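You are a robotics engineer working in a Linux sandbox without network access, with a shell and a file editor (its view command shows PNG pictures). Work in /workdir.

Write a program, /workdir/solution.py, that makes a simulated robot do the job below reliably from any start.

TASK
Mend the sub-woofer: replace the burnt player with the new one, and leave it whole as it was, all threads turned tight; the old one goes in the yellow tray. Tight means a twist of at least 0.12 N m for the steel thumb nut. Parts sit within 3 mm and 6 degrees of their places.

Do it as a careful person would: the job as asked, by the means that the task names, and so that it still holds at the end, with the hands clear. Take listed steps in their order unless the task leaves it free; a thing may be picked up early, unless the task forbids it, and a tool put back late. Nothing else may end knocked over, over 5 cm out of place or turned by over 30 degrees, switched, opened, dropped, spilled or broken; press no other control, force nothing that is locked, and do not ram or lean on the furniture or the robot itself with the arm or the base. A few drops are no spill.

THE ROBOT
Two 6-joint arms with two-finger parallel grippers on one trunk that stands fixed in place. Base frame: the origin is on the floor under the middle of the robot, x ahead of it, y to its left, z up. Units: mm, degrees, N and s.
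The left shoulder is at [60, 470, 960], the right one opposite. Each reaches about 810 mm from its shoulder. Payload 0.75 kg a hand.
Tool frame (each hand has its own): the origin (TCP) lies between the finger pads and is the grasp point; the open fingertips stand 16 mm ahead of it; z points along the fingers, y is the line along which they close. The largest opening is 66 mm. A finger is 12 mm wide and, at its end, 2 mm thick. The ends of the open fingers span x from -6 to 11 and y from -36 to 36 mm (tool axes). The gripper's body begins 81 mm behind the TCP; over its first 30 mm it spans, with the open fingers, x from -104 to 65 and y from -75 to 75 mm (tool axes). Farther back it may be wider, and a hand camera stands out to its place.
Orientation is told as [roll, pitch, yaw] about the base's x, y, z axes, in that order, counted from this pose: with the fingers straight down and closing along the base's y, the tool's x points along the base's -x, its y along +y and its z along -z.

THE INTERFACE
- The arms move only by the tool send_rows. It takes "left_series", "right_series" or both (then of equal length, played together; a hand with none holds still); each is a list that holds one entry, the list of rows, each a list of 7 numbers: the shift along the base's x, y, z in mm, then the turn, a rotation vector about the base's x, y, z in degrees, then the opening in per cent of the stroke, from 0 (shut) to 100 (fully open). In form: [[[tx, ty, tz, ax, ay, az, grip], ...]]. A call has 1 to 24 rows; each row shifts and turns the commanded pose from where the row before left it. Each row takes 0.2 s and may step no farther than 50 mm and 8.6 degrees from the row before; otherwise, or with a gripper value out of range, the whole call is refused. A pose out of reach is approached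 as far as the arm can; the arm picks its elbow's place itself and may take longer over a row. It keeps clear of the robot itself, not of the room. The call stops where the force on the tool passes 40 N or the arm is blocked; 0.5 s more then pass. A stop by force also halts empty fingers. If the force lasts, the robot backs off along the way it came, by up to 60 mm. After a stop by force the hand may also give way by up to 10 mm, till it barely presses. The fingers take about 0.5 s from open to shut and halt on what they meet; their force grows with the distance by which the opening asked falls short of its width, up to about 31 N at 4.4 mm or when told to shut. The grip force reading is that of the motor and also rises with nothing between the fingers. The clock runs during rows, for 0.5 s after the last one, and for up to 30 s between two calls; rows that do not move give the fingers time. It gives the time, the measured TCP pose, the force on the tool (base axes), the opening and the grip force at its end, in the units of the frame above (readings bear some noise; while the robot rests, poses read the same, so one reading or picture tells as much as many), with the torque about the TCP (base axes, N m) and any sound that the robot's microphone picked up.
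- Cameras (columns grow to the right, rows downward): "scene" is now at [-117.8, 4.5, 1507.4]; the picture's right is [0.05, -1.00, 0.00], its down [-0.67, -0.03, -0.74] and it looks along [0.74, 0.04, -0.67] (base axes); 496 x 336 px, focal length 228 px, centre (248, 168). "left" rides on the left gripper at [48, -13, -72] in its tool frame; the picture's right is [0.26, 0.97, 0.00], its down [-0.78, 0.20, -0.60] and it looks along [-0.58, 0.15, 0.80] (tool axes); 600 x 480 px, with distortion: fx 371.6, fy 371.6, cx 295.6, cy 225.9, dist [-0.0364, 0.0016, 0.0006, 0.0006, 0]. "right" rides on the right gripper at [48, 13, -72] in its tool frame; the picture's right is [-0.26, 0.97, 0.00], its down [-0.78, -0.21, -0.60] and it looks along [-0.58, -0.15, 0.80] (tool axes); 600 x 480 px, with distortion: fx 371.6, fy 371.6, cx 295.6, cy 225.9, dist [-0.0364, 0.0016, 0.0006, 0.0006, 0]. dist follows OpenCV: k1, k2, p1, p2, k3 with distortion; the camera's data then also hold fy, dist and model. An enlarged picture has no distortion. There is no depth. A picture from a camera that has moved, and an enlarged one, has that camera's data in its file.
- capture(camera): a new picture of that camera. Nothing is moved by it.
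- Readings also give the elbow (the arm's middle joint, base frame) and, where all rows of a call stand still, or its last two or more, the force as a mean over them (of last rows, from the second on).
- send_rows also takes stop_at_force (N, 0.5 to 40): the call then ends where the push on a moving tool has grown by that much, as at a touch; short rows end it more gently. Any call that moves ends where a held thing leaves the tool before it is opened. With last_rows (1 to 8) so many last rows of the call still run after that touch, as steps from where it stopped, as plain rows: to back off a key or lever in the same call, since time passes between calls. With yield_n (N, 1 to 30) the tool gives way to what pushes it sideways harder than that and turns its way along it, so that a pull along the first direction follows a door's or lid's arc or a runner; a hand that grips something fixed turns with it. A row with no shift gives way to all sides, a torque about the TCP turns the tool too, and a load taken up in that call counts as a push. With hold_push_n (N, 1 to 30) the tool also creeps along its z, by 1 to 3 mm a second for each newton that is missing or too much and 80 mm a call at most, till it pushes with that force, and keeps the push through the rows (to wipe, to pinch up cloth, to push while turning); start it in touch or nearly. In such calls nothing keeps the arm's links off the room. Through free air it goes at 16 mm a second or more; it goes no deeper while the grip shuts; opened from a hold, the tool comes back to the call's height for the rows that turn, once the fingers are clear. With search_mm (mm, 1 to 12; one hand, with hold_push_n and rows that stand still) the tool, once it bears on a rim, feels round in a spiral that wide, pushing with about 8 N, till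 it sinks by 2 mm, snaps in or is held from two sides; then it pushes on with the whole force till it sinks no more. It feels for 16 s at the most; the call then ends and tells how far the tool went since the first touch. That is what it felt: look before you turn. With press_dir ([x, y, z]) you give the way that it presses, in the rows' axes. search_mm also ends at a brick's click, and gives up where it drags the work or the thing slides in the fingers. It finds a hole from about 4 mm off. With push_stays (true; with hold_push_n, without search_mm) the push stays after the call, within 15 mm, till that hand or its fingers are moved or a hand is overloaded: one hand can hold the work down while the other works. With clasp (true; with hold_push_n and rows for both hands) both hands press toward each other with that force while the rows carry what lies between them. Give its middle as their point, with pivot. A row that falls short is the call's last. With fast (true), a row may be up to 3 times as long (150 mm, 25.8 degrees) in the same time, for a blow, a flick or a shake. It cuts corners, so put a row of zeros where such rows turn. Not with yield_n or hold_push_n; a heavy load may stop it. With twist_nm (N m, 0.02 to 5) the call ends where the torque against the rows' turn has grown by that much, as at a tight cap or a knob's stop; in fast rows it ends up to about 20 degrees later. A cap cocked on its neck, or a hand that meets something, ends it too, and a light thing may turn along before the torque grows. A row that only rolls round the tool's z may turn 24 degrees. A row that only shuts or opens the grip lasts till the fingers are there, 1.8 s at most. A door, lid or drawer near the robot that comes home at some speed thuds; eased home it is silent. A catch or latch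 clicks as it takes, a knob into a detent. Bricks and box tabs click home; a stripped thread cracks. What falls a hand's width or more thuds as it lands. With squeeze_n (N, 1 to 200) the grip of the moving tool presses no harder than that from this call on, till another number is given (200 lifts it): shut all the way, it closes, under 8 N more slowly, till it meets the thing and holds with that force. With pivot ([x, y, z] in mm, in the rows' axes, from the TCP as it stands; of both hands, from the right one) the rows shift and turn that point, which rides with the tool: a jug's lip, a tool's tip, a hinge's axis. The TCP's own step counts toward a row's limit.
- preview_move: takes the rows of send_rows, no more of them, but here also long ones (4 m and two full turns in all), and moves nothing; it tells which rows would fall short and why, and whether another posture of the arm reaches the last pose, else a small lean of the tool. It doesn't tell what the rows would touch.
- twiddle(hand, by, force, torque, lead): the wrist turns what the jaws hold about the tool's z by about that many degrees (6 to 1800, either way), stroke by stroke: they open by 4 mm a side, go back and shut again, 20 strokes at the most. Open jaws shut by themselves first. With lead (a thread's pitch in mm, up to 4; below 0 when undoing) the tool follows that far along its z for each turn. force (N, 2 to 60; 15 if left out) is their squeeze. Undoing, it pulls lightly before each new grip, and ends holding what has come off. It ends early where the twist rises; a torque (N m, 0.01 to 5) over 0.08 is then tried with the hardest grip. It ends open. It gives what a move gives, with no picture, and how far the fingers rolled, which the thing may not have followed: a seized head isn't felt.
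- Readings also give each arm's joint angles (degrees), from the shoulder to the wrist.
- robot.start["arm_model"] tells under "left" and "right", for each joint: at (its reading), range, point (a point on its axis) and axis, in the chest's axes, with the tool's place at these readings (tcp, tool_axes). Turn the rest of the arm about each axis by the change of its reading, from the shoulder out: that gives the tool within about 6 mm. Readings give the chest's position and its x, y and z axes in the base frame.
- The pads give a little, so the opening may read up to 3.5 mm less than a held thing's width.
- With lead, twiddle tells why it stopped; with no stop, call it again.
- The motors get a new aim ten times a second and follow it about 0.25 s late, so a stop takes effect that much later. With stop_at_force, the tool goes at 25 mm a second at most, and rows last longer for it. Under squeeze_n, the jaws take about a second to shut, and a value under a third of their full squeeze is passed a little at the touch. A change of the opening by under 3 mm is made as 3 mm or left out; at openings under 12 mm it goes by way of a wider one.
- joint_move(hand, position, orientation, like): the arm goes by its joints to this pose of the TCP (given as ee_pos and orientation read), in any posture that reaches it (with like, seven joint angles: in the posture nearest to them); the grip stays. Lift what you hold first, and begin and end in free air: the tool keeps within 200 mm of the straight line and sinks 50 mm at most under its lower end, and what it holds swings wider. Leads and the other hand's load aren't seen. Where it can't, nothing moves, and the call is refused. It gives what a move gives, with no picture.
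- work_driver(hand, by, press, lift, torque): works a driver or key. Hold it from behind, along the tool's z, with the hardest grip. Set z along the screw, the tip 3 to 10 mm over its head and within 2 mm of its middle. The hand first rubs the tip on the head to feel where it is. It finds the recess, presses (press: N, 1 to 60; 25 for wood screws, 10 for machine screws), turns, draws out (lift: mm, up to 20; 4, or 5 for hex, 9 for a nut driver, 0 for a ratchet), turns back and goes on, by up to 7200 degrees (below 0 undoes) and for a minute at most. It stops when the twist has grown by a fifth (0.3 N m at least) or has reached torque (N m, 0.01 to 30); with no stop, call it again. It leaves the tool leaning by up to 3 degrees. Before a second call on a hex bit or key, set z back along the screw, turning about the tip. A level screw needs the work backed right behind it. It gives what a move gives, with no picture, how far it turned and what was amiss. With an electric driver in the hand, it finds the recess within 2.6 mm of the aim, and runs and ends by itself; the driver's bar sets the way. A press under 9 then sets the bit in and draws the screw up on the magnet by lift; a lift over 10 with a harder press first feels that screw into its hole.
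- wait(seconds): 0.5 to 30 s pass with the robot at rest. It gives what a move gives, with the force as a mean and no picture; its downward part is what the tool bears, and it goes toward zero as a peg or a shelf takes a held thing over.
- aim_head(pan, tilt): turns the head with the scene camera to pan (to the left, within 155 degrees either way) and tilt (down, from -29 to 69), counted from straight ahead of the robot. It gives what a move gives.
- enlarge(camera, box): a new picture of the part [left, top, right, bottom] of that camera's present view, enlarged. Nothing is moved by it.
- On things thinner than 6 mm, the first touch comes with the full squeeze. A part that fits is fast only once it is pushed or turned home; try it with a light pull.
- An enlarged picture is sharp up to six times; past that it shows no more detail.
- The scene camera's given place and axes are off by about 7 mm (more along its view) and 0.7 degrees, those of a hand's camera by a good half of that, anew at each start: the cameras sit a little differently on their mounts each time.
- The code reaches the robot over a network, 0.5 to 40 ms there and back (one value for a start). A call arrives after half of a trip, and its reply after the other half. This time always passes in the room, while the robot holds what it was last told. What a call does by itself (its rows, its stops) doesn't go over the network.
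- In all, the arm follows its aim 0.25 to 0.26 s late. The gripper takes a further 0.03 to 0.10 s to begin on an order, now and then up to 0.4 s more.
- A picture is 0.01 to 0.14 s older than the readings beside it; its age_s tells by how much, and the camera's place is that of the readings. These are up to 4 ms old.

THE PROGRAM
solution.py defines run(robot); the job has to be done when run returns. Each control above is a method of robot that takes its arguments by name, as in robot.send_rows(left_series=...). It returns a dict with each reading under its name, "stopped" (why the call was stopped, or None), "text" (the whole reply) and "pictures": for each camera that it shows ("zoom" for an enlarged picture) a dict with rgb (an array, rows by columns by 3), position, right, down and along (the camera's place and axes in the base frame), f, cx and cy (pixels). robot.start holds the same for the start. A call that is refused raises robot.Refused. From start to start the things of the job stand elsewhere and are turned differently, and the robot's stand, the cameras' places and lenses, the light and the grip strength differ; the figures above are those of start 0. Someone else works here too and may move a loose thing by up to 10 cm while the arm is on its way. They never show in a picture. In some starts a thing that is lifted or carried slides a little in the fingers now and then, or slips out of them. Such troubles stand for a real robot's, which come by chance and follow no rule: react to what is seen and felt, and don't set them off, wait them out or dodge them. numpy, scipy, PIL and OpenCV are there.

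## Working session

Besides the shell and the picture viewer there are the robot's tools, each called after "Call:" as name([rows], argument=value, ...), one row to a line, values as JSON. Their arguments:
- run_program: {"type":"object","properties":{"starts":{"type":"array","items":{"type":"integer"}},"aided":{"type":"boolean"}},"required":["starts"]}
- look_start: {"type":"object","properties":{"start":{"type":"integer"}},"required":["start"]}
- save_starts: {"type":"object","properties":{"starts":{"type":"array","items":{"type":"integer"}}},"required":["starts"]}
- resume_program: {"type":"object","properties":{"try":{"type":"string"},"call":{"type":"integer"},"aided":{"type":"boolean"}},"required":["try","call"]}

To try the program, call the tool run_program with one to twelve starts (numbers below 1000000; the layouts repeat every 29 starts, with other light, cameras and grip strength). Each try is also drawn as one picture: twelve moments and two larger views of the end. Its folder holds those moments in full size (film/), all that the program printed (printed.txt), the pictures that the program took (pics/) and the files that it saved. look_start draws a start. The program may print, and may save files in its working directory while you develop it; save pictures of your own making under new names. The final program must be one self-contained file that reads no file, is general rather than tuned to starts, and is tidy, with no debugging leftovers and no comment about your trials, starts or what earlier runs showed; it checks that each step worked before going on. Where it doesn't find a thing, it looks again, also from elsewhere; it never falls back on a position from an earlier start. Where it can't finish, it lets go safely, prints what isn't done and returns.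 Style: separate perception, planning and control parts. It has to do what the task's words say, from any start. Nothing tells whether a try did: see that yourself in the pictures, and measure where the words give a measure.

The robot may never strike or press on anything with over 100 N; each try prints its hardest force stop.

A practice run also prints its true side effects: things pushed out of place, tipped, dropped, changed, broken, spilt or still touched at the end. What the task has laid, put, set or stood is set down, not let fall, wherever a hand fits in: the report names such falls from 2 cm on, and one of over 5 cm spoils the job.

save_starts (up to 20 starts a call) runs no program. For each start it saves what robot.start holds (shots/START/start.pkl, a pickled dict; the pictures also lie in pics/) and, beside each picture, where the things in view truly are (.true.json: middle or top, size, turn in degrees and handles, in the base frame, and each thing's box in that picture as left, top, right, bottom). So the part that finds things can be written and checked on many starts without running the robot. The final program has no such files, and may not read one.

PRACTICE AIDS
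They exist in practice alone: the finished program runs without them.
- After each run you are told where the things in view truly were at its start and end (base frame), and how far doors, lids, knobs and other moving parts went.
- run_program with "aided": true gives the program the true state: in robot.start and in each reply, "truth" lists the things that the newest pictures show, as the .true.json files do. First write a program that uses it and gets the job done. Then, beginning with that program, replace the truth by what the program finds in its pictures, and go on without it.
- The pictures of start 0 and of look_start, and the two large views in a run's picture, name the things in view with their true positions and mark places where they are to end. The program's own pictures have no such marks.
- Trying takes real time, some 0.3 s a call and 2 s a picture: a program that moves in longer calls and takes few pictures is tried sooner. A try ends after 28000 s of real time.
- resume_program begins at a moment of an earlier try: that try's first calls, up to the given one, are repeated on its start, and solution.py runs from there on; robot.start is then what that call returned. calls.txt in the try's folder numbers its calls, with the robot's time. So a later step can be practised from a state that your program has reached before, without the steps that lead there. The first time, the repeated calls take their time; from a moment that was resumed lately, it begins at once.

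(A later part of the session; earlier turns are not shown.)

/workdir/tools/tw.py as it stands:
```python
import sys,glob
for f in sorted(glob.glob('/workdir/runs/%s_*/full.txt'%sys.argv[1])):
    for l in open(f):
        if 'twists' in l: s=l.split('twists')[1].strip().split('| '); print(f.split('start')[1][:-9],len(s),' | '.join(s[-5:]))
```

```bash
cd /workdir && cat src/h_hand.py; cat exp/common.py exp/n.py exp/s.py mk.sh
```

```text
# ======================================================================================
# Control: one hand
# ======================================================================================

STILL = np.zeros(6)


class Hand:
    """The joints are soft and sticky. The tool stops at a repeatable place only if it comes down
    to it the same way each time, and it follows small shifts much better than small turns."""
    STROKE = 66.
    STIFFNESS = np.array([43, 265, 227, 78, 37, 10.])  # of the joints, in N m for a radian
    SAG, DRAG = 5., 12.  # the loads, in N, by which the tool hangs under its aim at rest, and going up
    ROLL_FRICTION = .04  # N m

    def __init__(self, robot, side, calibration):
        self.robot, self.side, self.calibration = robot, side, calibration
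        self.arm = calibration.arms[side]
        self.note(robot.start)
        self.told_mount = inv(self.arm.tool) @ View(robot.start["pictures"][side]).read
        calibration.mounts[side] = self.told_mount
        self.grip, self.load, self.sounds = 100., None, ""
        self.aim = moved(self.read, self.SAG * self.give())  # the pose that the rows have commanded
        self.free_lag = STILL  # how the aim differed from the tool when that last came down in free air
        self.slanted = 0.  # the strain that the aim is set aside for

    # ---- readings

    def note(self, reply):
        angles = reply[self.side + "_orientation"]
        self.read = pose(Rotation.from_euler("xyz", angles, degrees=True).as_matrix() @ FINGERS_DOWN,
                         reply[self.side + "_ee_pos"])
        self.joints = np.array(reply[self.side + "_joint angles"], float)[Kinematics.MOVING]
        self.opening = float(reply[self.side + "_grip_width"])
        self.force = np.array(reply.get(self.side + "_mean force", reply[self.side + "_force"]), float)
        self.twist = -self.read[:3, 2] @ reply[self.side + "_torque"] - self.ROLL_FRICTION  # against a clockwise turn

    @property
    def pose(self):
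        return self.calibration.tool(self.side, self.read, self.joints)

    @property
    def strain(self):
        """How far the aim pulls upward on the tool, in mm."""
        return self.aim[2, 3] - self.read[2, 3] - self.free_lag[2]

    def give(self):
        """How the aim has to leave the tool for each newton of a plumb pull."""
        J = self.arm.jacobian(self.joints)
        return J @ np.degrees(np.degrees(J[2]) / 1000 / self.STIFFNESS)

    def miss(self, goal):
        """The way from the fingertips, or from the foot of their load, to where they are at the goal."""
        point = self.load.local[:3, 3] if self.load else TIP * UP
        return apply(goal, point) - apply(self.pose, point)

    def reading_for(self, goal):
        """What the tool will read when it truly is at the goal."""
        joints = self.joints.copy()
        for waypoint in route(self.arm, self.read, goal, 0)[3::4]:
            joints = self.arm.solve(waypoint, joints)
        read = goal
        for _ in range(3):
            joints = self.arm.solve(within_reach(self.arm, read), joints)
            read = read @ inv(self.calibration.tool(self.side, read, joints)) @ goal
        return within_reach(self.arm, read)

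    # ---- moves through free air

    def send(self, steps, grips=None):
        grips = [self.grip] * len(steps) if grips is None else grips
        rows = [[float(value) for value in step] + [float(grip)] for step, grip in zip(steps, grips)]
        self.grip = grips[-1]
        for first in range(0, len(rows), 24):
            try:
                reply = self.robot.send_rows(**{self.side + "_series": [rows[first:first + 24]]})
            except self.robot.Refused as refusal:
                raise Mishap(f"a move was refused: {refusal}") from refusal
            self.note(reply)
            self.sounds += " ".join(line for line in reply["text"].splitlines() if line.startswith("heard"))
            short = re.search(r"row (\d+).*short by", reply["text"])
            for step in steps[first:first + (int(short[1]) - 1 if short else 24)]:
                self.aim = moved(self.aim, step)
            if reply["stopped"]:
                self.aim, self.free_lag, self.slanted = pose(self.aim[:3, :3], self.read[:3, 3]), STILL, 0.
                if norm(gap(self.aim, self.read)) > 3:
                    self.aim = self.read
            if self.load and self.opening < self.load.width - 8:
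                part, self.load = self.load, None
                part.place(part.pose)
                raise Lost(part)
            if reply["stopped"] or short:
                raise Mishap(reply["stopped"] or "a move fell short")

    def follow(self, aims, pause=1):
        aims = [self.aim] + aims
        self.send([step for here, there in zip(aims, aims[1:]) for step in split(gap(there, here), 48)] + [STILL] * pause)

    def run_up(self, aim):
        """The pose over an aim from which every joint takes up its play on the way down."""
        outward = self.arm.outward(aim[:3, 3])
        return within_reach(self.arm, shift(*(25 * UP - 2 * outward + 3 * np.cross(UP, outward))) @ aim, 2)

    def come_down(self, way, aim):
        self.follow(way + [moved(aim, gap(way[-1], aim) * share) for share in (1, .6, .25, 0)], 2)
        self.free_lag, self.slanted = gap(self.aim, self.read), 0.

    def travel(self, goal):
        """Goes to a pose by way of a height at which hand and load pass over everything."""
        hanging = TIP
        if self.load:
            hanging = max(TIP, self.pose[2, 3] - apply(self.load.pose, np.concatenate(self.load.shape.corners))[:, 2].min())
        height = self.calibration.box()[2, 3] + CRUISE + hanging + self.read[2, 3] - self.pose[2, 3] + 10
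        change = gap(goal, self.pose)
        if norm(change[:2]) < 8 and norm(change[3:]) < 8:
            height = 0
        aim = self.reading_for(goal)
        self.come_down(route(self.arm, self.aim, self.run_up(aim), height), aim)

    def settle(self, goal, across=.5, along=1.5):
        """Comes down to a nearby goal again and again, with a better aim each time, till it is there.
        The landings scatter, so it gets less choosy as it goes on."""
        wanted = self.reading_for(goal)
        for attempt in range(11):
            miss, twist, leeway = self.miss(goal), gap(wanted, self.read)[3:], .12 * attempt
            askew = attempt < 3 and (norm(twist[:2]) > 1.2 or abs(twist[2]) > .7)
            if attempt and self.force[2] > 7:
                if miss[2] < -3.5:
                    raise Mishap(f"something is in the way of the {self.side} hand")
                goal = shift(z=-miss[2]) @ goal
                miss[2] = (self.force[2] - 5) / 3
            if attempt and not askew and norm(miss[:2]) < across + leeway and abs(miss[2]) < along + leeway:
                return
            aim = moved(self.aim, gap(wanted, self.read)) if askew else shift(*miss * max(1 - attempt / 6, .4)) @ self.aim
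            aim = within_reach(self.arm, aim, 3)
            top = self.run_up(aim)
            self.come_down([moved(self.aim, gap(top, self.aim) / 2), top], aim)
        for _ in range(8):
            if abs(self.miss(goal)[2]) > along + 1:
                self.inch(np.clip(self.miss(goal)[2], -3, 4), goal)

    def glide(self, goal):
        """Goes straight to a nearby place without turning."""
        start = apply(self.pose, TIP * UP)
        for point in np.linspace(start, start + self.miss(goal), int(norm(self.miss(goal)) / 25) + 2)[1:]:
            self.send(split(np.r_[point - apply(self.pose, TIP * UP), 0, 0, 0], 10) + [STILL])

    def rise(self, height):
        strain = self.DRAG * self.give()[2]
        start = moved(self.aim, self.slant(strain) + np.r_[0, 0, max(strain - self.strain, 0), 0, 0, 0])
        self.follow([within_reach(self.arm, shift(z=z) @ start, 3) for z in np.linspace(0, height, int(height / 8) + 2)])

    def withdraw(self):
        """Lets go of what it isn't carrying, and rises clear of the work."""
        if not self.load and not self.grip:
            self.ease()
            self.set_grip(self.opening + 10)
        depth = self.calibration.box()[2, 3] + CRUISE + TIP - self.pose[2, 3]
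        if depth > 0:
            self.rise(min(depth, 45))
        self.restate_aim()

    def restate_aim(self):
        """Rows only tell changes, and a stop leaves the commanded pose in doubt; this makes it known."""
        angles = Rotation.from_matrix(self.aim[:3, :3] @ FINGERS_DOWN).as_euler("xyz", degrees=True)
        with suppress(self.robot.Refused):
            self.note(self.robot.joint_move(hand=self.side, position=self.aim[:3, 3].tolist(), orientation=angles.tolist(),
                                            like=np.insert(self.joints, 2, 0).tolist()))

    def retire(self):
        """Goes out of the way of the other arm and of the scene camera."""
        side = np.sign(self.arm.shoulder[1])
        goal = pose(FINGERS_DOWN, self.arm.shoulder + (190, -40 * side, 130))
        if norm(gap(goal, self.pose)[:3]) > 40:
            self.travel(goal)

    # ---- moves in touch

        self.send([STILL], [float(np.clip(100 * opening / self.STROKE, 0, 100))])

    def slant(self, strain):
        """The step aside that makes a plumb force of a strain."""
        give, change, self.slanted = self.give(), strain - self.slanted, strain
        return change * give / give[2] * (1, 1, 0, 1, 1, 1)

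    def ease(self, lift=SAG):
        """Takes back what the hand presses or pulls with. With no lift, it just stays in touch."""
        self.slanted = lift * self.give()[2]
        self.send(split(self.free_lag + lift * self.give() - gap(self.aim, self.read), 8) + [STILL])

    def inch(self, height, toward=None):
        """A short step up or down, steered toward the plumb line through a pose unless that strains the elbow."""
        aside = np.zeros(2) if toward is None else np.clip(.6 * self.miss(toward)[:2], -1, 1)
        outward = self.arm.outward(self.read[:3, 3])[:2]
        push = self.force[:2] @ outward
        if abs(push) > 14:
            aside += outward * (push / 40 - aside @ outward)
        strain = self.strain + height / 2 if abs(self.strain) > 3 or height > 0 else 0
        self.send([np.r_[aside, height, 0, 0, 0] + self.slant(strain), STILL])

    def sink(self, goal, steer_above=0.):
        """Goes down over the goal till it bears lightly, or is 8 mm under it; gives the height left."""
        drag, self.sounds = np.clip(self.force[2], 2, 6), ""
        for _ in range(30):
            height = -self.miss(goal)[2]
            if self.force[2] > drag + 4 or self.strain < -8 or height < -8:
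                break
            self.inch(-4 if height > 6 else -2.5, goal if height > steer_above and self.strain > -3 else None)
        return -self.miss(goal)[2]

    def press(self, force):
        """Presses down with up to that force; tells whether something has snapped home."""
        while self.force[2] < force and norm(self.force) < 35 and self.strain > -60 and "snap" not in self.sounds:
            self.inch(-3 if self.force[2] < 24 else -1.5)
        return "snap" in self.sounds

    def pull(self, height, force, yielding=2.5):
        """Draws straight up with up to that force; tells whether the thing has come free by that height.
        It eases off where more than the thing's own weight has come along by `yielding` mm."""
        start, self.sounds = self.pose, ""
        self.ease()
        while self.force[2] > -force and self.strain < 75:
            self.inch(3, start)
            risen = -self.miss(start)[2]
            if self.force[2] < -11 and "pop" not in self.sounds:
                if risen > yielding:
                    break
            elif risen >= height:
                return True
        self.ease()
        return "pop" in self.sounds

    def bear_down(self, force):
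        """Presses on what the fingertips touch with about that force, or as hard as the arm gets to."""
        with suppress(Mishap):
            for _ in range(10):
                if self.force[2] < force - 2:
                    self.send(split(-min(force - self.force[2], 7) * self.give(), 8) + [STILL] * 2)

    def drag(self, goal):
        """Takes what it grips along over the table. Across the arm, the aim has to run far ahead for that."""
        way = unit(self.miss(goal) * (1, 1, 0))
        for _ in range(60):
            miss, across = self.miss(goal) * (1, 1, 0), np.cross(UP, self.arm.outward(self.read[:3, 3]))
            if miss @ way < 3:
                return
            if norm(self.force[:2]) > 28 or norm(gap(self.aim, self.read)[:2]) > 70:
                break
            step = .4 * (miss - way * (miss @ way)) + way * min(miss @ way, 6)
            step += across * (step @ across) + UP * np.clip((self.SAG + 1) * self.give()[2] - self.strain, -5, 5)
            self.send(split(np.r_[step, gap(goal, self.pose)[3:] * (.3, .3, .6)], 5))
        raise Mishap("what the hand drags is stuck")

    def stroke(self, angle, end, count=1, shares=(.5, .5, 0)):
        """Opens, rolls back by the angle, grips and turns by these shares of it toward the pose `end`.
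        Angles run anticlockwise from above. Along the closing line the aim follows the force, not the eye."""
        miss, askew, closing = self.miss(end), gap(end, self.pose)[3:], self.pose[:3, 1]
        outward, push = self.arm.outward(self.read[:3, 3]), self.force * (1, 1, 0) * min(1, 8 / norm(self.force + 1e-6))
        push -= outward * (push @ outward) * (1 - np.sqrt(np.clip(self.arm.slack(self.read) / 150, 0, 1)))
        miss = .5 * (miss - closing * (miss @ closing)) + .07 * push
        fix = np.r_[np.clip(miss, -4, 4), np.clip(.5 * askew, -3, 3) * (norm(askew) > 1.5)]
        roll = np.r_[0, 0, 0, -moved(self.aim, fix)[:3, 2] * angle]
        steps = [share * roll for share in (0, 0, -.5, -.5, 0, *shares)] * count
        steps[1] = fix
        self.send(steps, ([100 * 28 / self.STROKE] * 4 + [0.] * (1 + len(shares))) * count)

    def wind(self, angle, notable):
        """Rolls clockwise by a small angle; gives the twist that the gripped thing then takes.
        A notable twist is the mean of several readings."""
        self.send([np.r_[0, 0, 0, self.aim[:3, 2] * angle]])
        twists = [self.twist]
        while len(twists) < 6 and np.mean(twists) > notable - .03 / len(twists):
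            self.send([STILL])
            twists.append(self.twist)
        return np.mean(twists)


def split(six, pace):
    """A move as rows of at most that many mm, and of a turn that a row allows."""
    count = int(max(1, np.ceil(norm(six[:3]) / pace), np.ceil(norm(six[3:]) / 8.4)))
    return [six / count] * count


# ---------------------------------------------------------------- development harness
import sys, pickle, functools, traceback
np.set_printoptions(precision=1, suppress=True, linewidth=200)
LOG=[]; CTX=[]; STATE=None; STOP=99; CALLS0=0
def extra(r): return [l for l in r['text'].split('\n') if not l.startswith(('left_','right_','left joints','right joints','time','chest','head ','stops so far'))]
class Proxy:
    def __init__(s,r,n=0): s.r=r; s.n=n; s.t=0; s.start=r.start; s.Refused=r.Refused; s.truth=None; s.rows=open('rows.txt','w')
    def __getattr__(s,k):
        def f(**a):
            r=getattr(s.r,k)(**a); s.n+=1; s.t=r.get('time',s.t)
            if r.get('pictures'): s.pic=list(r['pictures'].values())[0]; s.truth=r.get('truth')
            s.last=r
            if k=='send_rows' and extra(r): say('  !',r['stopped'],*extra(r))
            return r
        return f
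    def __reduce__(s): return (get_proxy,())
def get_proxy(): return PX
FULL=open('full.txt','w')
def say(*a):
    print('%4d %4.0f'%(PX.n,PX.t),*a,file=FULL,flush=True)
    if LOUD or '**' in str(a[0]) or a[0]=='END': print(PX.n,'s'+CTX[-1],*a)
LOUD=False; Shape.bores=[]
def tru(*names):
    for t in PX.truth or []:
        if 'centre' in t and any(n in t['name'] for n in names): say('    true',t['name'],t['centre'],t.get('yaw'),t.get('tilt'),t.get('foot_top_z'))
def hook(cls,name):
    def deco(g):
        f=getattr(cls,name); setattr(cls,name,functools.wraps(f)(lambda *a,**k:g(f,*a,**k)))
    return deco
def tipbox(h): return apply(inv(h.calibration.box())@h.pose,(0,0,16))
def keep(view,tag):
    p=dict(PX.pic); p['rgb']=cv2.imencode('.png',view.rgb)[1]
    view.log=dict(tag=CTX[-1]+':'+tag,n=PX.n,pic=p,pose=view.pose,screens=list(view.screens),truth=PX.truth,fits=[]); LOG.append(view.log); return view
@hook(Eyes,'through')
def _(f,s,h,of_load=False):
    v=keep(f(s,h,of_load),'load' if of_load else h.side); v.log.update(tool=h.pose,mount=s.calibration.mount(h.side),box=s.calibration.box(),opening=h.opening); return v
@hook(Eyes,'scene')
def _(f,s,*a): return keep(f(s,*a),'scene')
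_refine=refine; BEST=[]
def refine(view,shape,*a,**k):
    f=_refine(view,shape,*a,**k); BEST.append((f.merit,f,view,shape)); return f
def best():
    m,f,v,sh=max(BEST,key=lambda b:b[0]); v.log['fits'].append((sh,f.T)); return 'm%.2f n%d'%(m,f.count)
@hook(Eyes,'sight')
def _(f,s,h,*a):
    BEST.clear(); b=s.calibration.box()
    try: return f(s,h,*a)
    finally:
        t=best(); d=gap(s.calibration.box(),b)[[0,1,2,5]]
        if norm(d)>2.5 and CTX[-1]!='0' or float(t[1:5])<.58: say('  sight',t,d)
_bs=best_standing; SC=[0]
def best_standing(view,shape,*a,**k):
    r=_bs(view,shape,*a,**k); SC[0]=r[0]
    if r[1] is not None: view.log['fits'].append((shape,inv(view.pose)@r[1]))
    return r
@hook(Eyes,'accept')
def _(f,s,v,p,*a,**k):
    b=p.pose; r=f(s,v,p,*a,**k); say('  see',p.name,'%.2f'%SC[0],r and (p.pose[:3,3] if b is None else gap(p.pose,b)[[0,1,2,5]]),*(['tilt',rotvec(slope(p.pose))[:2],'box',apply(inv(s.bench.woofer.pose),p.pose[:3,3])] if r and (tilt(p.pose)>7 or len(a)>2 and a[1]==10) else [])); return r
@hook(Eyes,'check_load')
def _(f,s,h,p,held,**k):
    BEST.clear(); r=f(s,h,p,held,**k); say('  load',best(),gap(r@shift(*p.hold),held@shift(*p.hold)),'w',h.opening); return r
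@hook(Hand,'send')
def _(f,h,steps,*a,**k):
    try: return f(h,steps,*a,**k)
    finally: print(PX.n,PX.t,h.side[0],len(steps),np.sum(steps,0),'tip',tipbox(h),'F',h.force,'Tz %.2f'%h.twist,'w',h.opening,'lag',gap(h.aim,h.read)-h.free_lag,*extra(PX.last),file=PX.rows,flush=True); h.fmin=min(getattr(h,'fmin',0),h.force[2])
@hook(Hand,'sink')
def _(f,h,g,*a,**k): r=f(h,g,*a,**k); say('  sink left %.1f'%r,'xy',h.miss(g)[:2],'F',h.force); return r
@hook(Hand,'pull')
def _(f,h,*a): h.fmin=0; r=f(h,*a); say('  pull',a,r,'Fmin',h.fmin,'w',h.opening) if h.grip==0 or h.fmin<-7 else None; return r
@hook(Hand,'press')
def _(f,h,*a): z=h.pose[2,3]; r=f(h,*a); say('  press',r,'F',h.force,'dz %.1f'%(h.pose[2,3]-z),'strain %.0f'%h.strain); return r
TW=[]
@hook(Hand,'wind')
def _(f,h,*a): n=PX.n; r=f(h,*a); TW.append('%.0f%s'%(100*r,'|'*(a[1]>9))); return r
@hook(Skills,'tighten')
def _(f,*a):
    TW.clear()
    try: f(*a)
    finally: say('  twists',*TW)
@hook(Mishap,'__init__')
def _(f,s,*a): f(s,*a); say('  no room' if isinstance(s,NoRoom) else '  ** MISHAP',*a,[x.name for x in traceback.extract_stack() if x.name not in('<lambda>','_','__init__')][-3:])
@hook(Skills,'grasp')
def _(f,s,h,p,*a):
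    f(s,h,p,*a)
    if GRASP_PICS: v=s.eyes.through(h); v.log.update(tag='grasp '+p.name,part=p.pose)
GRASP_PICS=False
@hook(Hand,'settle')
def _(f,h,g,*a):
    n=PX.n; f(h,g,*a)
    if PX.n-n>3: say('  settle',PX.n-n,h.miss(g),gap(g,h.pose)[3:],'slack %.0f'%h.arm.slack(h.read))
@hook(Planner,'leg')
def _(f,s,p,*a):
    g=f(s,p,*a)
    if not p.plumb or not g.last or g.makeshift: say('  leg',g.side,'stance',rotvec(g.stance),'lean',round(180-tilt(g.grasp)),g.makeshift,g.target[:2,3],round(heading(g.target)),g.last)
    return g
class Pk(pickle.Pickler):
    def persistent_id(s,o):
        if isinstance(o,Proxy): return 'PX'
        if isinstance(o,type) and globals().get(o.__name__) is o and o.__module__==Proxy.__module__: return o.__name__
class Un(pickle.Unpickler):
    def persistent_load(s,i): return globals()[i]
def save(o,name):
    with open(name,'wb') as f: Pk(f).dump(o)
def after(job): pass
def run(robot):
    global PX
    import io, zlib
    PX=Proxy(robot); first=0
    if STATE:
        job,first,PX.n=Un(io.BytesIO(zlib.decompress(STATE))).load()
        for h in job.hands.values():
            if h.side+'_ee_pos' in robot.start: h.note(robot.start)
        job.planner.shunned=[]; job.bench.flat=[job.bench.panel,job.bench.frame]
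        fresh=Bench(job.eyes.calibration)
        for a,b in zip([job.bench.woofer]+job.bench.parts,[fresh.woofer]+fresh.parts):
            a.__dict__={**b.__dict__,**{k:v for k,v in a.__dict__.items() if k in('carrier','local','seated')}}
    else: job=Job(PX)
    try:
        for k,(name,f,a) in enumerate(job.steps()):
            if k<first: continue
            if k>=STOP: break
            CTX.append(str(k)); say('STEP',k,name)
            job.attempt(f,*a) if hasattr(job,'attempt') else f(*a)
            save((job,k+1,PX.n),'state%d.pkl'%(k+1))
        CTX.append('x'); say('END'); after(job)
    except Exception: print(''.join(traceback.format_exc().splitlines(True)[-1 if isinstance(sys.exc_info()[1],Mishap) else -7:]))
    finally: save(LOG,'log.pkl')
ATTEMPTS=5
@hook(Job,'check_seat')
def _(f,s,h,p):
    g=s.bench.off_seat
    def spy(*a): r=g(*a); say('  seat',p.name,r); return r
    s.bench.off_seat=spy
    try: f(s,h,p)
    finally: del s.bench.off_seat
@hook(Job,'screw_on')
def _(f,s,nut,tight):
    f(s,nut,tight)
    if CTX[-1]=='14': f(s,s.bench.nuts[1],True)
ATTEMPTS=5
@hook(Job,'check_seat')
def _(f,s,h,p):
    g=s.bench.off_seat
    def spy(*a): r=g(*a); say('  seat',p.name,r); return r
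    s.bench.off_seat=spy
    try: f(s,h,p)
    finally: del s.bench.off_seat
#!/bin/bash
# mk.sh exp_file|- [run step]: dev build, resuming before that step.  mk.sh final: plain build
cd /workdir
if [ "$1" = final ]; then cat src/*.py | sed -e :a -e '/^\n*$/{$d;N;ba' -e '}' > solution.py; else
cat src/*.py exp/common.py > solution.py; [ "$1" != - ] && cat $1 >> solution.py
if [ -n "$2" ]; then python3 -c "import zlib;print('STATE=',zlib.compress(open('runs/$2/state$3.pkl','rb').read()))" >> solution.py; grep -E "STEP $3 |END" $(ls runs/$2/full.txt runs/$2/printed.txt 2>/dev/null| head -1) | head -1; fi; fi
python3 -m py_compile solution.py
```

```bash
cd /workdir && sed -n '/STEP 15/,$p' runs/051_start59/full.txt | cut -c1-170; cat runs/051_start59/printed.txt | tail -12; echo ------; sed -n '/STEP 5 /,/STEP 6 /p' runs/051_start67/full.txt | cut -c1-170; sed -n '/STEP 18 /,/STEP 19 /p' runs/051_start67/full.txt | cut -c1-170
```

```text
1132 1751 STEP 15 press the face panel home
1137 1764   see face panel 0.86 [-2.6  0.3 -1.  -0.1]
1139 1770   see face panel 0.64 [ 0.4 -0.6  1.1  0.1]
1144 1778   load m0.68 n291 [-0.3 -0.1  0.3  0.6 -0.5 -0. ] w 57.4
1149 1782   pull (5, 16, 3.5) True Fmin -6.9 w 57.4
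1153 1792   load m0.64 n291 [-0.2  0.1  0.3  0.  -0.1  0.1] w 57.4
1161 1809   ! stopped in row 3 (left hand): the held thing left the tool; the commanded pose is now the measured one stopped in row 3 (left hand): the held thing left the
1161 1809   ** MISHAP the face panel is not where it was expected ['come_down', 'follow', 'send']
1167 1816   see face panel 0.83 [ -1.   -3.4 -38.7   0.1] tilt [0. 0.] box [ -1.6   0.5 110.7]
1167 1816   no room there is no room on the table for the face panel ['unhindered', 'book', 'book']
1161 s15   ** MISHAP the face panel is not where it was expected ['come_down', 'follow', 'send']
  File "solution.py", line 792, in resting
    return [thing for thing in (self.woofer, *self.parts) if thing is not but and thing.pose is not None
                                                                                  ^^^^^^^^^^
  File "solution.py", line 698, in pose
    return self.local if self.carrier is None else self.carrier.pose @ self.local
                                                   ~~~~~~~~~~~~~~~~~~^~~~~~~~~~~~
ValueError: matmul: Input operand 1 does not have enough dimensions (has 0, gufunc core with signature (n?,k),(k,m?)->(n?,m?) requires 1)

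------
 212  310 STEP 5 lift off the face panel
 219  324   load m0.67 n277 [-0.1 -0.1  0.1 -0.5 -0.6  0.1] w 57.3
 231  336   pull (6, 34) False Fmin -18.6 w 57.3
 244  355   sink left 0.7 xy [-0.5 -1. ] F [1.3 6.  5.4]
 256  369   ! None heard: pop
 256  369   pull (6, 36, 6) True Fmin -13.7 w 57.3
 284  405   pull (np.float64(10.288402583465768), 16, 3.5) False Fmin -12.3 w 57.3
 284  405   ** MISHAP the face panel does not come off ['bring', 'unplug', 'lift']
 291  413   ** MISHAP the sub-woofer is not where it was expected ['grasp', 'confirm', 'sight']
 291  413   sight m0.41 n295 [0. 0. 0. 0.]
 296  421   sight m0.80 n766 [ 4.7 -3.3 -0.1 -1.8]
 306  441   load m0.66 n277 [-0.8  0.  -0.5  0.4  0.5 -0.1] w 57.3
 316  451   pull (6, 34) True Fmin -7.9 w 57.3
 326  461   pull (np.float64(7.358610466134792), 16, 3.5) True Fmin -9.2 w 57.3
 329  468   load m0.73 n280 [-0.   0.1  3.5 -1.5 -3.3  0.8] w 57.3
 334  476   sink left -0.7 xy [-0.4  0.3] F [-8.1  2.7  7.2]
 338  479   see face panel 0.72 [ 0.5 -0.3 -0.3  0. ]
 338  479 STEP 6 undo thumb nut 1
1188 1875 STEP 18 press knob 3 home
1190 1879   see knob 3 0.77 [-5.3 -0.1  0.9 -0. ]
1192 1883   see knob 3 0.71 [-1.3 -1.1  0.6 -0. ]
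1197 1894   settle 5 [ 0.7 -0.1 -0.5] [-0.2 -0.9 -0.1] slack 295
1199 1896   ** MISHAP the knob 3 is not where it was expected ['bring', 'pick', 'grasp']
1204 1904   see knob 3 0.78 [ 87.4 -11.2  -0.7   0. ]
1204 1904   leg left stance [0. 0. 0.] lean 20 20.0 [375. 485.] 0 False
1206 1906   see knob 3 0.77 [ 0.7 -0.5  0.1  0. ]
1206 1906   leg left stance [0. 0. 0.] lean 20 20.0 [375. 485.] 0 False
1208 1911   see knob 3 0.70 [-1.5 -1.2  0.4  0. ]
1213 1919   load m0.54 n101 [-0.7 -0.2  0.5  0.1 -0.2 -0.5] w 17.0
1217 1922   pull (5, 16, 3.5) True Fmin -5.1 w 17.0
1218 1924   leg left stance [  0.   0. -90.] lean 20 20.0 [375. 485.] 0 False
1221 1931   load m0.61 n96 [-0.4  0.1  0.8  0.   0.  -0. ] w 17.0
1227 1940   sink left -0.2 xy [-3.1  1.4] F [-8.   1.  14.8]
1233 1948   see knob 3 0.78 [-0.2  1.9  2.4 -0. ]
1235 1951   see knob 3 0.77 [ 0.7  0.3 -2.4 -0. ]
1237 1955   see knob 3 0.69 [-0.6 -1.1  0.4 -0. ]
1243 1968   settle 6 [-0.1  0.6 -0.6] [ 0.2 -0.7  0.1] slack 278
1245 1969   load m0.56 n117 [-0.  -0.3  0.1  0.5 -0.4  0. ] w 17.0
1250 1974   pull (5, 16, 3.5) True Fmin -5.6 w 17.0
1254 1981   load m0.61 n117 [-0.1  0.1  0.2 -0.1  0.1 -0. ] w 17.0
1259 1988   sink left 11.4 xy [-0.3  0.8] F [ 1.8 -0.6 11.6]
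1262 1992   load m0.61 n117 [-0.   0.1  0.1 -0.1  0.2 -0. ] w 17.0
1268 2003   settle 5 [-0.2  0.8 -2.6] [-0.4 -0.6 -0.1] slack 100
1273 2007   sink left 2.2 xy [0.4 0.5] F [ 1.2 -0.3  7.9]
1277 2011   ! None heard: snap
1277 2011   press True F [ 0.2  0.6 19.6] dz -1.3 strain -11
1281 2015   see knob 3 0.74 [-0.5  0.2  1.1 -0. ]
1281 2015   seat knob 3 [-0.8 -0.3  2.1  0.   0.   0. ]
1281 2015 STEP 19 slide the sub-woofer back
```

```bash
cd /workdir && python3 tools/tw.py 051 2>&1 | cut -c1-220 | head -50; grep -h "  seat " runs/051_*/full.txt | awk '{$1="";$2="";print}' | sort | cut -c1-100 | grep -v knob
```

```text
58 14 6 12 12 15 20 | 16 12 9 12 29 | 12 13 10 8 23 | 12 15 14 7 22 | 9 16
58 8 7 6 5 8 7 | 6 3 6 8 5 | 4 8 12 15 11 | 16 15 13 7 22 | 6 21
58 3 9 21 24 10 50 | 16 9 18 22 12 | 18 7 19 24
59 28 13 10 2 12 25 | 14 13 10 5 19 | 13 12 11 2 20 | 9 14 12 7 18 | 7 15
59 10 7 4 6 7 5 | 3 3 6 7 6 | 5 9 10 29 16 | 23 12 9 27 12 | 19 10 9 27
59 3 7 23 17 8 17 | 8 24 18 10 21 | 3 23
61 14 10 14 12 11 10 | 5 11 12 12 3 | 9 8 14 14 10 | 12 10 11 18 19 | 17
61 10 7 8 10 11 19 | 15 17 14 11 11 | 2 16 16 11 12 | 10 14 16 12 5 | 12 13 19
61 3 22 12 6 21 20 | 20 12 7 20 19 | 21
63 17 12 13 12 9 17 | 6 12 13 12 11 | 9 13 14 13 2 | 13 11 15 14 5 | 11 4 13 15
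63 9 4 5 9 -5 12 | 4 6 7 8 9 | 9 23 19 10 18 | 6 22 18 9 19 | 6 21
63 3 18 6 17 22 13 | 18 10 17 24 34 | 19 11 12 23
64 14 5 11 11 12 18 | 13 12 10 12 30 | 11 15 11 7 21 | 12 16 12 9 16 | -2 13 14
64 10 7 7 9 8 8 | 4 10 9 12 27 | 24 20 9 16 27 | 23 16 8 14 30 | 23
64 3 5 11 20 13 6 | 10 12 20 15 6 | 12 8 23
67 13 7 10 12 11 30 | 14 15 5 15 63 | 12 8 13 18 16 | 17 12 10 18 22 | 18
67 9 7 4 6 5 9 | 6 9 10 11 6 | 3 10 25 26 21 | 13 5 24 23 15 | 13 10 23
67 3 24 22 12 22 47 | 10 10 24 20 5 | 13 5 24
69 15 12 12 12 9 24 | 12 14 13 6 17 | 5 13 14 12 10 | 4 12 15 14 1 | 10 8 17
69 9 3 3 0 2 6 | 3 5 6 9 8 | 7 11 12 25 17 | 23 6 16 27 18 | 24
69 3 15 6 19 18 8 | 17 7 23 27 35 | 14 8 18 20
70 16 9 11 12 12 8 | 11 8 14 12 14 | 11 9 9 15 19 | 14 12 8 13 30 | 14
70 9 10 8 9 9 7 | 3 9 10 9 11 | 12 24 17 7 23 | 16 27 12 7 29 | 14 24
70 3 20 21 12 18 51 | 16 8 23 21 45 | 19 7 17 21
71 17 9 11 11 12 28 | 12 13 2 21 63 | 14 9 16 16 14 | 13 11 12 17 16 | 16
71 9 7 3 4 7 8 | 6 4 4 8 9 | 7 24 14 8 27 | 16 28 15 3 35 | 9 23
71 3 24 16 5 21 28 | 25 17 7 20 31 | 25
72 17 9 11 13 13 5 | 12 7 13 15 15 | 13 10 5 15 21 | 15 16 10 9 27 | 15
72 10 5 5 8 10 16 | 13 21 13 10 14 | 8 22 17 8 18 | 6 20 20 3 14 | 3 21
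72 3 16 21 10 10 26 | 21 24 10 24 57 | 16 7 17 24
75 14 12 12 12 0 19 | 10 13 15 11 12 | 5 13 16 14 8 | 12 8 19 15 10 | 11 3 16
75 9 8 7 8 9 9 | 8 4 8 10 15 | 16 16 21 22 7 | 20 12 12 23 18 | 13 15 10 28
75 3 16 10 17 27 38 | 23 15 7 23 28 | 19 23
82 17 10 8 12 13 9 | 12 7 12 17 18 | 14 12 8 15 26 | 15 12 4 14 27 | 16
82 9 7 7 7 7 8 | 8 10 8 9 13 | 12 2 12 16 25 | 6 26 12 20 10 | 17 25
82 3 18 20 10 7 30 | 18 20 12 10 31 | 20 21
  seat clamp frame [ 0. -0.3 -2. 0. 0. -0.1]
  seat clamp frame [ 0.2 0.2 -1.8 0. 0. -0.1]
  seat clamp frame [ 0.4 -0. -1.9 0. 0. -0.3]
  seat clamp frame [ 0.6 0.4 -1.7 0. 0. 0.1]
  seat clamp frame [ 0.8 0. -1.8 0. 0. -0.4]
  seat clamp frame [ 2.5 0.3 -2.3 0. 0. -0.2]
  seat clamp frame [ 4.2 0.5 -4.5 0. 0. 0. ]
  seat clamp frame [-0.1 -0.1 -2.2 0. 0. 0.2]
  seat clamp frame [-0.2 0.1 -1.2 0. 0. -0.3]
  seat clamp frame [-0.2 0.3 -1.4 0. 0. -0.5]
  seat clamp frame [-0.4 0.4 -1.4 0. 0. -0.3]
  seat clamp frame [-0.5 0.3 -1.4 0. 0. -0.2]
  seat clamp frame [-1.4 -0.2 -2.1 0. 0. -0.2]
  seat face panel [0. 0. 0. 0. 0. 0.]
  seat face panel [0. 0. 0. 0. 0. 0.]
  seat face panel [0. 0. 0. 0. 0. 0.]
  seat face panel [0. 0. 0. 0. 0. 0.]
  seat face panel [0. 0. 0. 0. 0. 0.]
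  seat face panel [0. 0. 0. 0. 0. 0.]
  seat face panel [0. 0. 0. 0. 0. 0.]
  seat face panel [0. 0. 0. 0. 0. 0.]
  seat face panel [0. 0. 0. 0. 0. 0.]
  seat face panel [0. 0. 0. 0. 0. 0.]
  seat face panel [0. 0. 0. 0. 0. 0.]
  seat new player [ 0. -0.4 -0.9 0. 0. -0.3]
  seat new player [ 0. -0.5 -0.9 0. 0. 0.1]
  seat new player [ 0.1 -0.5 -0.6 0. 0. 0. ]
  seat new player [ 0.5 0.4 -0.6 0. 0. 0.1]
  seat new player [ 2.2 0.5 2.1 0. 0. -0. ]
  seat new player [-0.2 -0.2 -0.5 0. 0. -0.1]
  seat new player [-0.2 -0.2 -0.8 0. 0. -0.2]
  seat new player [-0.4 0.1 -1.1 0. 0. -0.1]
  seat new player [-1.1 -0.2 -0.2 0. 0. -0. ]
  seat new player [-1.2 -0.2 -0.6 0. 0. -0. ]
  seat new player [-1.4 -0.8 0.4 0. 0. 0.2]
  seat new player [-1.6 -0.4 0.3 0. 0. 0.8]
```

```bash
cd /workdir; cat tools/nuts.py; python3 tools/nuts.py 051_start58 051_start63 051_start69 2>&1 | cut -c1-260 | head -40
```

```text
exec(open('/workdir/tools/v.py').read())
for run in sys.argv[1:]:
    L=loadn(run); out={0:[],1:[]}
    for l in L:
        k=int(l['tag'].split(':')[0]) if l['tag'][0].isdigit() else -1
        if k in(6,13,14,15) and l['truth'] and 'box' in l:
            by=[t['yaw'] for t in l['truth'] if t['name'].startswith('small sub') and 'yaw' in t]
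            for t in l['truth']:
                if 'nut' in t['name'] and 'centre' in t and by and 869<t['centre'][2]<872:
                    i=int(apply(inv(l['box']),t['centre'])[0]>-30); s='%d:%.1f/%d'%(k,t['centre'][2],wrap(t['yaw']-by[0],360))
                    if not out[i] or out[i][-1]!=s and (k>6): out[i].append(s)
    for i in(0,1): print(run[9:],i+1,*out[i][:1],'..',*out[i][-8:])
58 1 6:871.0/0 .. 6:871.0/0 14:870.0/-70 14:870.0/118 15:870.0/25
58 2 6:871.0/0 .. 6:871.0/0 13:871.0/-59 13:871.0/65 13:870.0/161 13:870.0/1 13:870.0/-62 14:870.0/-67 15:870.0/-79
63 1 6:871.0/0 .. 13:871.0/-36 13:871.0/-37 13:871.0/-36 13:871.0/-37 14:871.0/-37 14:870.0/151 14:870.0/53 15:870.0/54
63 2 13:871.0/-53 .. 13:870.0/160 13:870.0/-15 13:870.0/-63 13:870.0/-75 14:870.0/-77 14:870.0/-76 14:870.0/-77 15:870.0/-78
69 1 6:871.0/0 .. 13:870.0/-79 13:870.0/-80 13:870.0/-79 13:870.0/-80 14:870.0/-80 14:870.0/110 14:870.0/10 15:870.0/10
69 2 13:871.0/-74 .. 13:871.0/-74 13:871.0/56 13:870.0/166 13:870.0/-4 13:870.0/-66 14:870.0/-75 14:870.0/-74 15:870.0/-77
```

```bash
cd /workdir && ls runs/051_start63; sed -n '/STEP 10 /,/STEP 12 /p' runs/051_start63/full.txt | cut -c1-150; grep -l "seat new player \[ 2.2" runs/051_*/full.txt; grep STEP runs/051_start71/full.txt | awk '{print $1}' | tr '\n' ' '; echo; grep STEP runs/051_start72/full.txt | awk '{print $1}' | tr '\n' ' '
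```

```text
calls.txt
film
film.png
full.txt
log.pkl
pics
printed.txt
rows.txt
solution.py
state1.pkl
state10.pkl
state11.pkl
state12.pkl
state13.pkl
state14.pkl
state15.pkl
state16.pkl
state17.pkl
state18.pkl
state19.pkl
state2.pkl
state20.pkl
state3.pkl
state4.pkl
state5.pkl
state6.pkl
state7.pkl
state8.pkl
state9.pkl
 464  857 STEP 10 put in the new player
 464  857   leg right stance [0. 0. 0.] lean 10 10.0 [ 300. -190.] 160 False
 466  861   see new player 0.58 [-0.3  0.5 -0.4 -0.3]
 466  861   leg right stance [0. 0. 0.] lean 10 10.0 [ 300. -190.] 160 False
 468  866   see new player 0.69 [ 0.2  0.3 -0.4  0. ]
 472  874   settle 4 [-0.2  0.6 -1.6] [0.1 0.1 0.2] slack 47
 474  875   load m0.67 n261 [-1.   0.1  0.2  0.4  0.6 -0.3] w 20.9
 480  881   pull (5, 16, 3.5) True Fmin -4.7 w 20.9
 481  882   leg right stance [0. 0. 0.] lean 10 10.0 [ 300. -190.] 160 False
 484  891   load m0.69 n261 [-0.2 -0.   0.5 -0.2  0.3  0.1] w 20.9
 488  898   sink left -0.1 xy [0.5 1.2] F [-4.4 -4.9  7.5]
 492  902   see new player 0.66 [-1.6  0.5  1.1 -0. ]
 492  902   leg right stance [0. 0. 0.] lean 30 30.0 [362.8  70.7] 4 True
 495  908   see new player 0.63 [ 0.3 -1.6 -0.7  0.4]
 495  908   leg right stance [0. 0. 0.] lean 30 30.0 [362.8  70.7] 4 True
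 498  916   see new player 0.65 [ 0.2  0.8 -0.2 -0.4]
 502  921   load m0.61 n273 [ 0.1 -0.1  0.2 -0.1  0.4  0.1] w 20.9
 507  926   pull (5, 16, 3.5) True Fmin -5.7 w 20.9
 508  927   leg right stance [0. 0. 0.] lean 30 30.0 [362.8  70.7] 4 True
 511  937   load m0.60 n271 [ 1.4  0.8 -1.7 -1.7  1.5  1.3] w 20.9
 517  946   sink left 5.1 xy [-0.6 -0.3] F [1.6 6.5 9.4]
 520  950   load m0.58 n275 [ 0.8  0.3 -0.9  0.1  2.5  0.3] w 20.9
 525  959   settle 4 [-0.7  0.5 -0.1] [ 0.2 -0.1  0.2] slack 34
 530  964   sink left 0.3 xy [ 0.7 -0.1] F [-0.6  3.1  6.7]
 536  972   see new player 0.65 [-0.9 -0.5 -0.   0.9]
 536  972   seat new player [-1.6 -0.4  0.3  0.   0.   0.8]
 536  972 STEP 11 put back the clamp frame
 540  982   see clamp frame 0.75 [ 0.1 -0.   0.2 -0.3]
 544  988   load m0.73 n214 [ 0.2  0.2 -0.2  0.5 -0.8  0.1] w 36.9
 551  995   pull (5, 16, 3.5) True Fmin -4.2 w 36.9
 554 1000   load m0.79 n214 [-0.  -0.2 -0.5  0.4  0.5  0.1] w 36.9
 559 1009   settle 4 [ 0.3 -0.8  1.1] [-0.2 -0.9 -0.1] slack 81
 569 1019   sink left -0.8 xy [-0.1  0.6] F [-3.8  4.1  7.2]
 573 1023   see clamp frame 0.59 [ 4.2  1.  -3.5  0.1]
 573 1023   seat clamp frame [ 4.2  0.5 -4.5  0.   0.   0. ]
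 573 1023   ** MISHAP the clamp frame does not sit in its place ['attempt', 'insert', 'check_seat']
 578 1029   see clamp frame 0.59 [ 0.3 -0.3 -0.5 -0.1]
 582 1036   load m0.46 n226 [-0.6  0.2 -0.3  0.7 -0.8  0. ] w 37.2
 591 1044   pull (5, 16, 3.5) True Fmin -13.4 w 36.9
 594 1048   load m0.77 n213 [ 4.5  0.2 -3.1 -0.4  0.  -0. ] w 36.9
 600 1059   settle 5 [-0.  -0.  -0.5] [-1.  -0.4  0.1] slack 79
 609 1068   sink left 0.3 xy [-0.2 -0.3] F [ 0.8 -1.1  8.8]
 613 1072   see clamp frame 0.63 [-0.7  0.1 -1.8 -0.2]
 613 1072   seat clamp frame [-0.5  0.3 -1.4  0.   0.  -0.2]
 613 1072 STEP 12 screw on thumb nut 1
runs/051_start71/full.txt
0 47 116 186 260 299 394 468 545 577 618 653 691 759 988 1137 1180 1219 1269 1318 
0 47 81 119 189 257 332 404 474 505 545 574 607 673 904 1080 1127 1159 1197 1275 
```

```bash
cd /workdir && cat exp/y.py; grep -h twists runs/044_*/full.txt | cut -c1-420 | head -16; python3 tools/nuts.py 051_start59 051_start61 051_start64 051_start67 051_start70 051_start71 051_start72 051_start75 051_start82 | awk '{print $1,$2,$(NF-2),$(NF-1),$NF}'
```

```text
ATTEMPTS=4
@hook(Hand,'wind')
def _(f,h,*a):
    r=f(h,*a)
    if a[1]>9 or r>.07 and len(TW)>1 and '|' in ''.join(TW[-5:-4]):
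        PX.capture(camera=h.side); c=[t for t in PX.truth or [] if 'nut' in t['name'] and 'centre' in t and norm(np.array(t['centre'][:2])-h.pose[:2,3])<30]
        if c: TW[-1]+='(%d)'%c[0]['yaw']
    return r
 851 1549   twists -0 -2 1 -1 -3|(-114) -3 -5 2 2 -1|(-157) -1 -3 4 -2 -2|(159) -2 0 1 1 1|(115) 5 1 -5 -1 -4|(71) -0 1 -0 -2 -4|(27) -4 -1 -0 2 -1|(-16) -1 -0 0 -1 1|(-55) -3 -3 -1 0 -2|(-90) -5 -3 2 2 7|(-133) 7 8 12 4 24|(-151) 5 11 13 17(-168) 24|(-170) 14 14 12 11(-177) 31|(-178) 14
 959 1645   twists 4 5 1 5 4|(157) 2 5 1 5 7|(115) -0 -0 5 4 4|(73) 2 1 6 6 4|(29) 5 9 9 8(-5) 11|(-13) 7 6 8 10(-48) 12|(-56) 10 11 16 19(-79) 33|(-83) 16 13 12 12(-85) 29|(-85) 14
 927 1583   twists -3 -3 -0 -5 -2|(-134) 0 0 -1 -0 -0|(-179) -1 -1 -3 -1 -1|(156) 2 5 0 -2 6|(117) 0 2 -2 -5 -0|(74) -2 -4 4 5 -3|(29) -0 1 -4 -5 0|(-14) -2 -5 -2 -2 -5|(-52) 7 -4 -2 -0 -4|(-94) -1 -2 0 0 -0|(-127) 6 9 9 11(-160) 6|(-161) 11 7 10 14(-172) 31|(-177) 12 12 12 10(-180) 22|(180) 12 15 11 0 20|(177) 7 13
1049 1686   twists 4 0 2 5 4|(-171) -3 -4 -4 5 6|(146) 3 3 3 -1 2|(103) 8 6 -2 8(68) 6|(59) 8 7 5 8(26) 4|(17) 1 9 -1 7(-17) 5|(-26) 8 3 7 12(-55) 22|(-62) 9 16 18 17(-74) 8|(-75) 14 7 12 16(-77) 13|(-77) 17
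 821 1438   twists -1 2 -1 4 -1|(179) 3 -3 -0 3 -0|(135) 1 0 -2 -0 2|(91) -0 -0 1 -4 -1|(47) 1 -3 1 1 3|(3) 0 2 1 3 -3|(-40) -3 1 -3 -0 2|(-85) 3 1 2 0 -0|(-128) 0 0 3 9(-162) 14|(-171) 9 10 12 8(176) 11|(176) 7 11 12 12(167) 11|(166) 12 10 8 15(161) 30|(160) 14 13 12 11(155) 31|(155) 14
 935 1532   twists 2 5 1 2 3|(166) -1 3 -2 7(130) 2|(121) 1 4 4 8(87) 5|(79) 6 6 -1 9(44) 3|(36) 7 1 7 4 6|(-4) 10 4 7 11(-38) 8|(-47) 14 19 18 15(-69) 9|(-69) 14 4 21 18(-71) 14|(-71) 16
 843 1478   twists -3 2 -2 3 -3|(-150) -1 -3 2 2 -3|(167) -0 4 -2 -3 -2|(121) -3 -5 -3 -3 3|(78) -0 2 0 -7 -1|(33) -1 -2 -3 -1 3|(0) -1 -2 -0 -1 -1|(-43) 2 -0 -1 -3 2|(-86) 6 7 10 11(-115) 24|(-121) 9 13 13 12(-133) 5|(-133) 12 8 14 14(-137) 13|(-138) 14
 955 1576   twists 1 1 4 4 2|(156) -1 2 -0 1 -1|(113) -3 2 -2 2 -0|(70) 5 5 6 3 7|(27) 7 4 1 2 3|(-16) 4 3 8 10(-50) 20|(-58) 14 16 22 17(-73) 14|(-73) 13 5 17 17(-75) 11|(-76) 17
 923 1606   twists -3 -1 -4 -3 -2|(146) -0 -4 -4 -3 -2|(103) 1 -3 0 1 -1|(58) -2 -3 -3 -2 1|(14) -2 2 4 -2 -2|(-31) -2 -4 -4 -2 4|(-74) 7 7 8 12(-109) 14|(-110) 11 12 8 10(-118) 27|(-119) 12 12 11 10(-122) 23|(-123) 8 13 11 10(-126) 15|(-127) -1 15 12 9(-130) 7|(-130) 3 12 16 13(-132) -2|(-133) 8 4 18
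1034 1702   twists -1 -3 -2 1 5|(152) 0 -0 -0 1 -1|(110) -1 -1 0 -2 4|(67) 8 1 6 3 2|(24) 9 9 7 2 3|(-18) 2 8 8 12(-53) 20|(-61) 11 20 21 15(-72) -1|(-72) 6 5 21 14(-73) 3|(-74) 9 4 20
 906 1548   twists 0 -1 -1 0 2|(-93) -3 -2 2 1 2|(-136) 5 3 -2 2 -1|(180) -2 -3 -1 1 2|(136) -1 -0 -3 -4 1|(92) 1 7 -2 1 -4|(49) -0 -1 1 2 -0|(8) -1 -0 1 -1 -4|(-36) 0 3 1 -3 3|(-79) -1 -3 -2 4 11|(-122) 7 8 11 10(-143) 27|(-147) 11 12 12 9(-153) 18|(-153) 7 12 12 9(-157) 13|(-158) 8 11 16 14(-162) 7|(-162) 10 7 15 13(-165) 10|(-165) 12 9 13 18(-168)
 994 1627   twists 5 9 7 4 2|(163) 0 7 7 6 9|(120) 4 0 1 8(86) 8|(77) -1 8 7 4 10|(34) 2 4 7 6 5|(-7) 6 10 10 11(-41) 11|(-49) 13 21 19 7 21|(-63) 5 24
59 1 14:870.0/123 14:870.0/-20 15:870.0/-21
59 2 14:870.0/-65 14:870.0/-64 15:870.0/-66
61 1 15:870.0/18 15:870.0/19 15:870.0/18
61 2 15:870.0/-84 15:870.0/-83 15:870.0/-84
64 1 14:870.0/140 14:870.0/32 15:870.0/32
64 2 13:870.0/-95 14:870.0/-100 15:870.0/-102
67 1 14:870.0/141 14:870.0/44 15:870.0/44
67 2 14:870.0/-88 14:870.0/-87 15:870.0/-105
70 1 14:870.0/128 14:870.0/28 15:870.0/28
70 2 13:870.0/-103 14:870.0/-118 15:870.0/-140
71 1 14:870.0/127 14:870.0/28 15:870.0/28
71 2 14:870.0/-85 14:870.0/-84 15:870.0/-86
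72 1 14:870.0/123 14:870.0/24 15:870.0/24
72 2 14:870.0/-118 14:870.0/-119 15:870.0/-140
75 1 14:870.0/8 14:870.0/7 15:870.0/7
75 2 14:870.0/-78 14:870.0/-77 15:870.0/-91
82 1 14:870.0/26 15:870.0/25 15:870.0/26
82 2 14:870.0/-30 14:870.0/-29 15:870.0/-30
```

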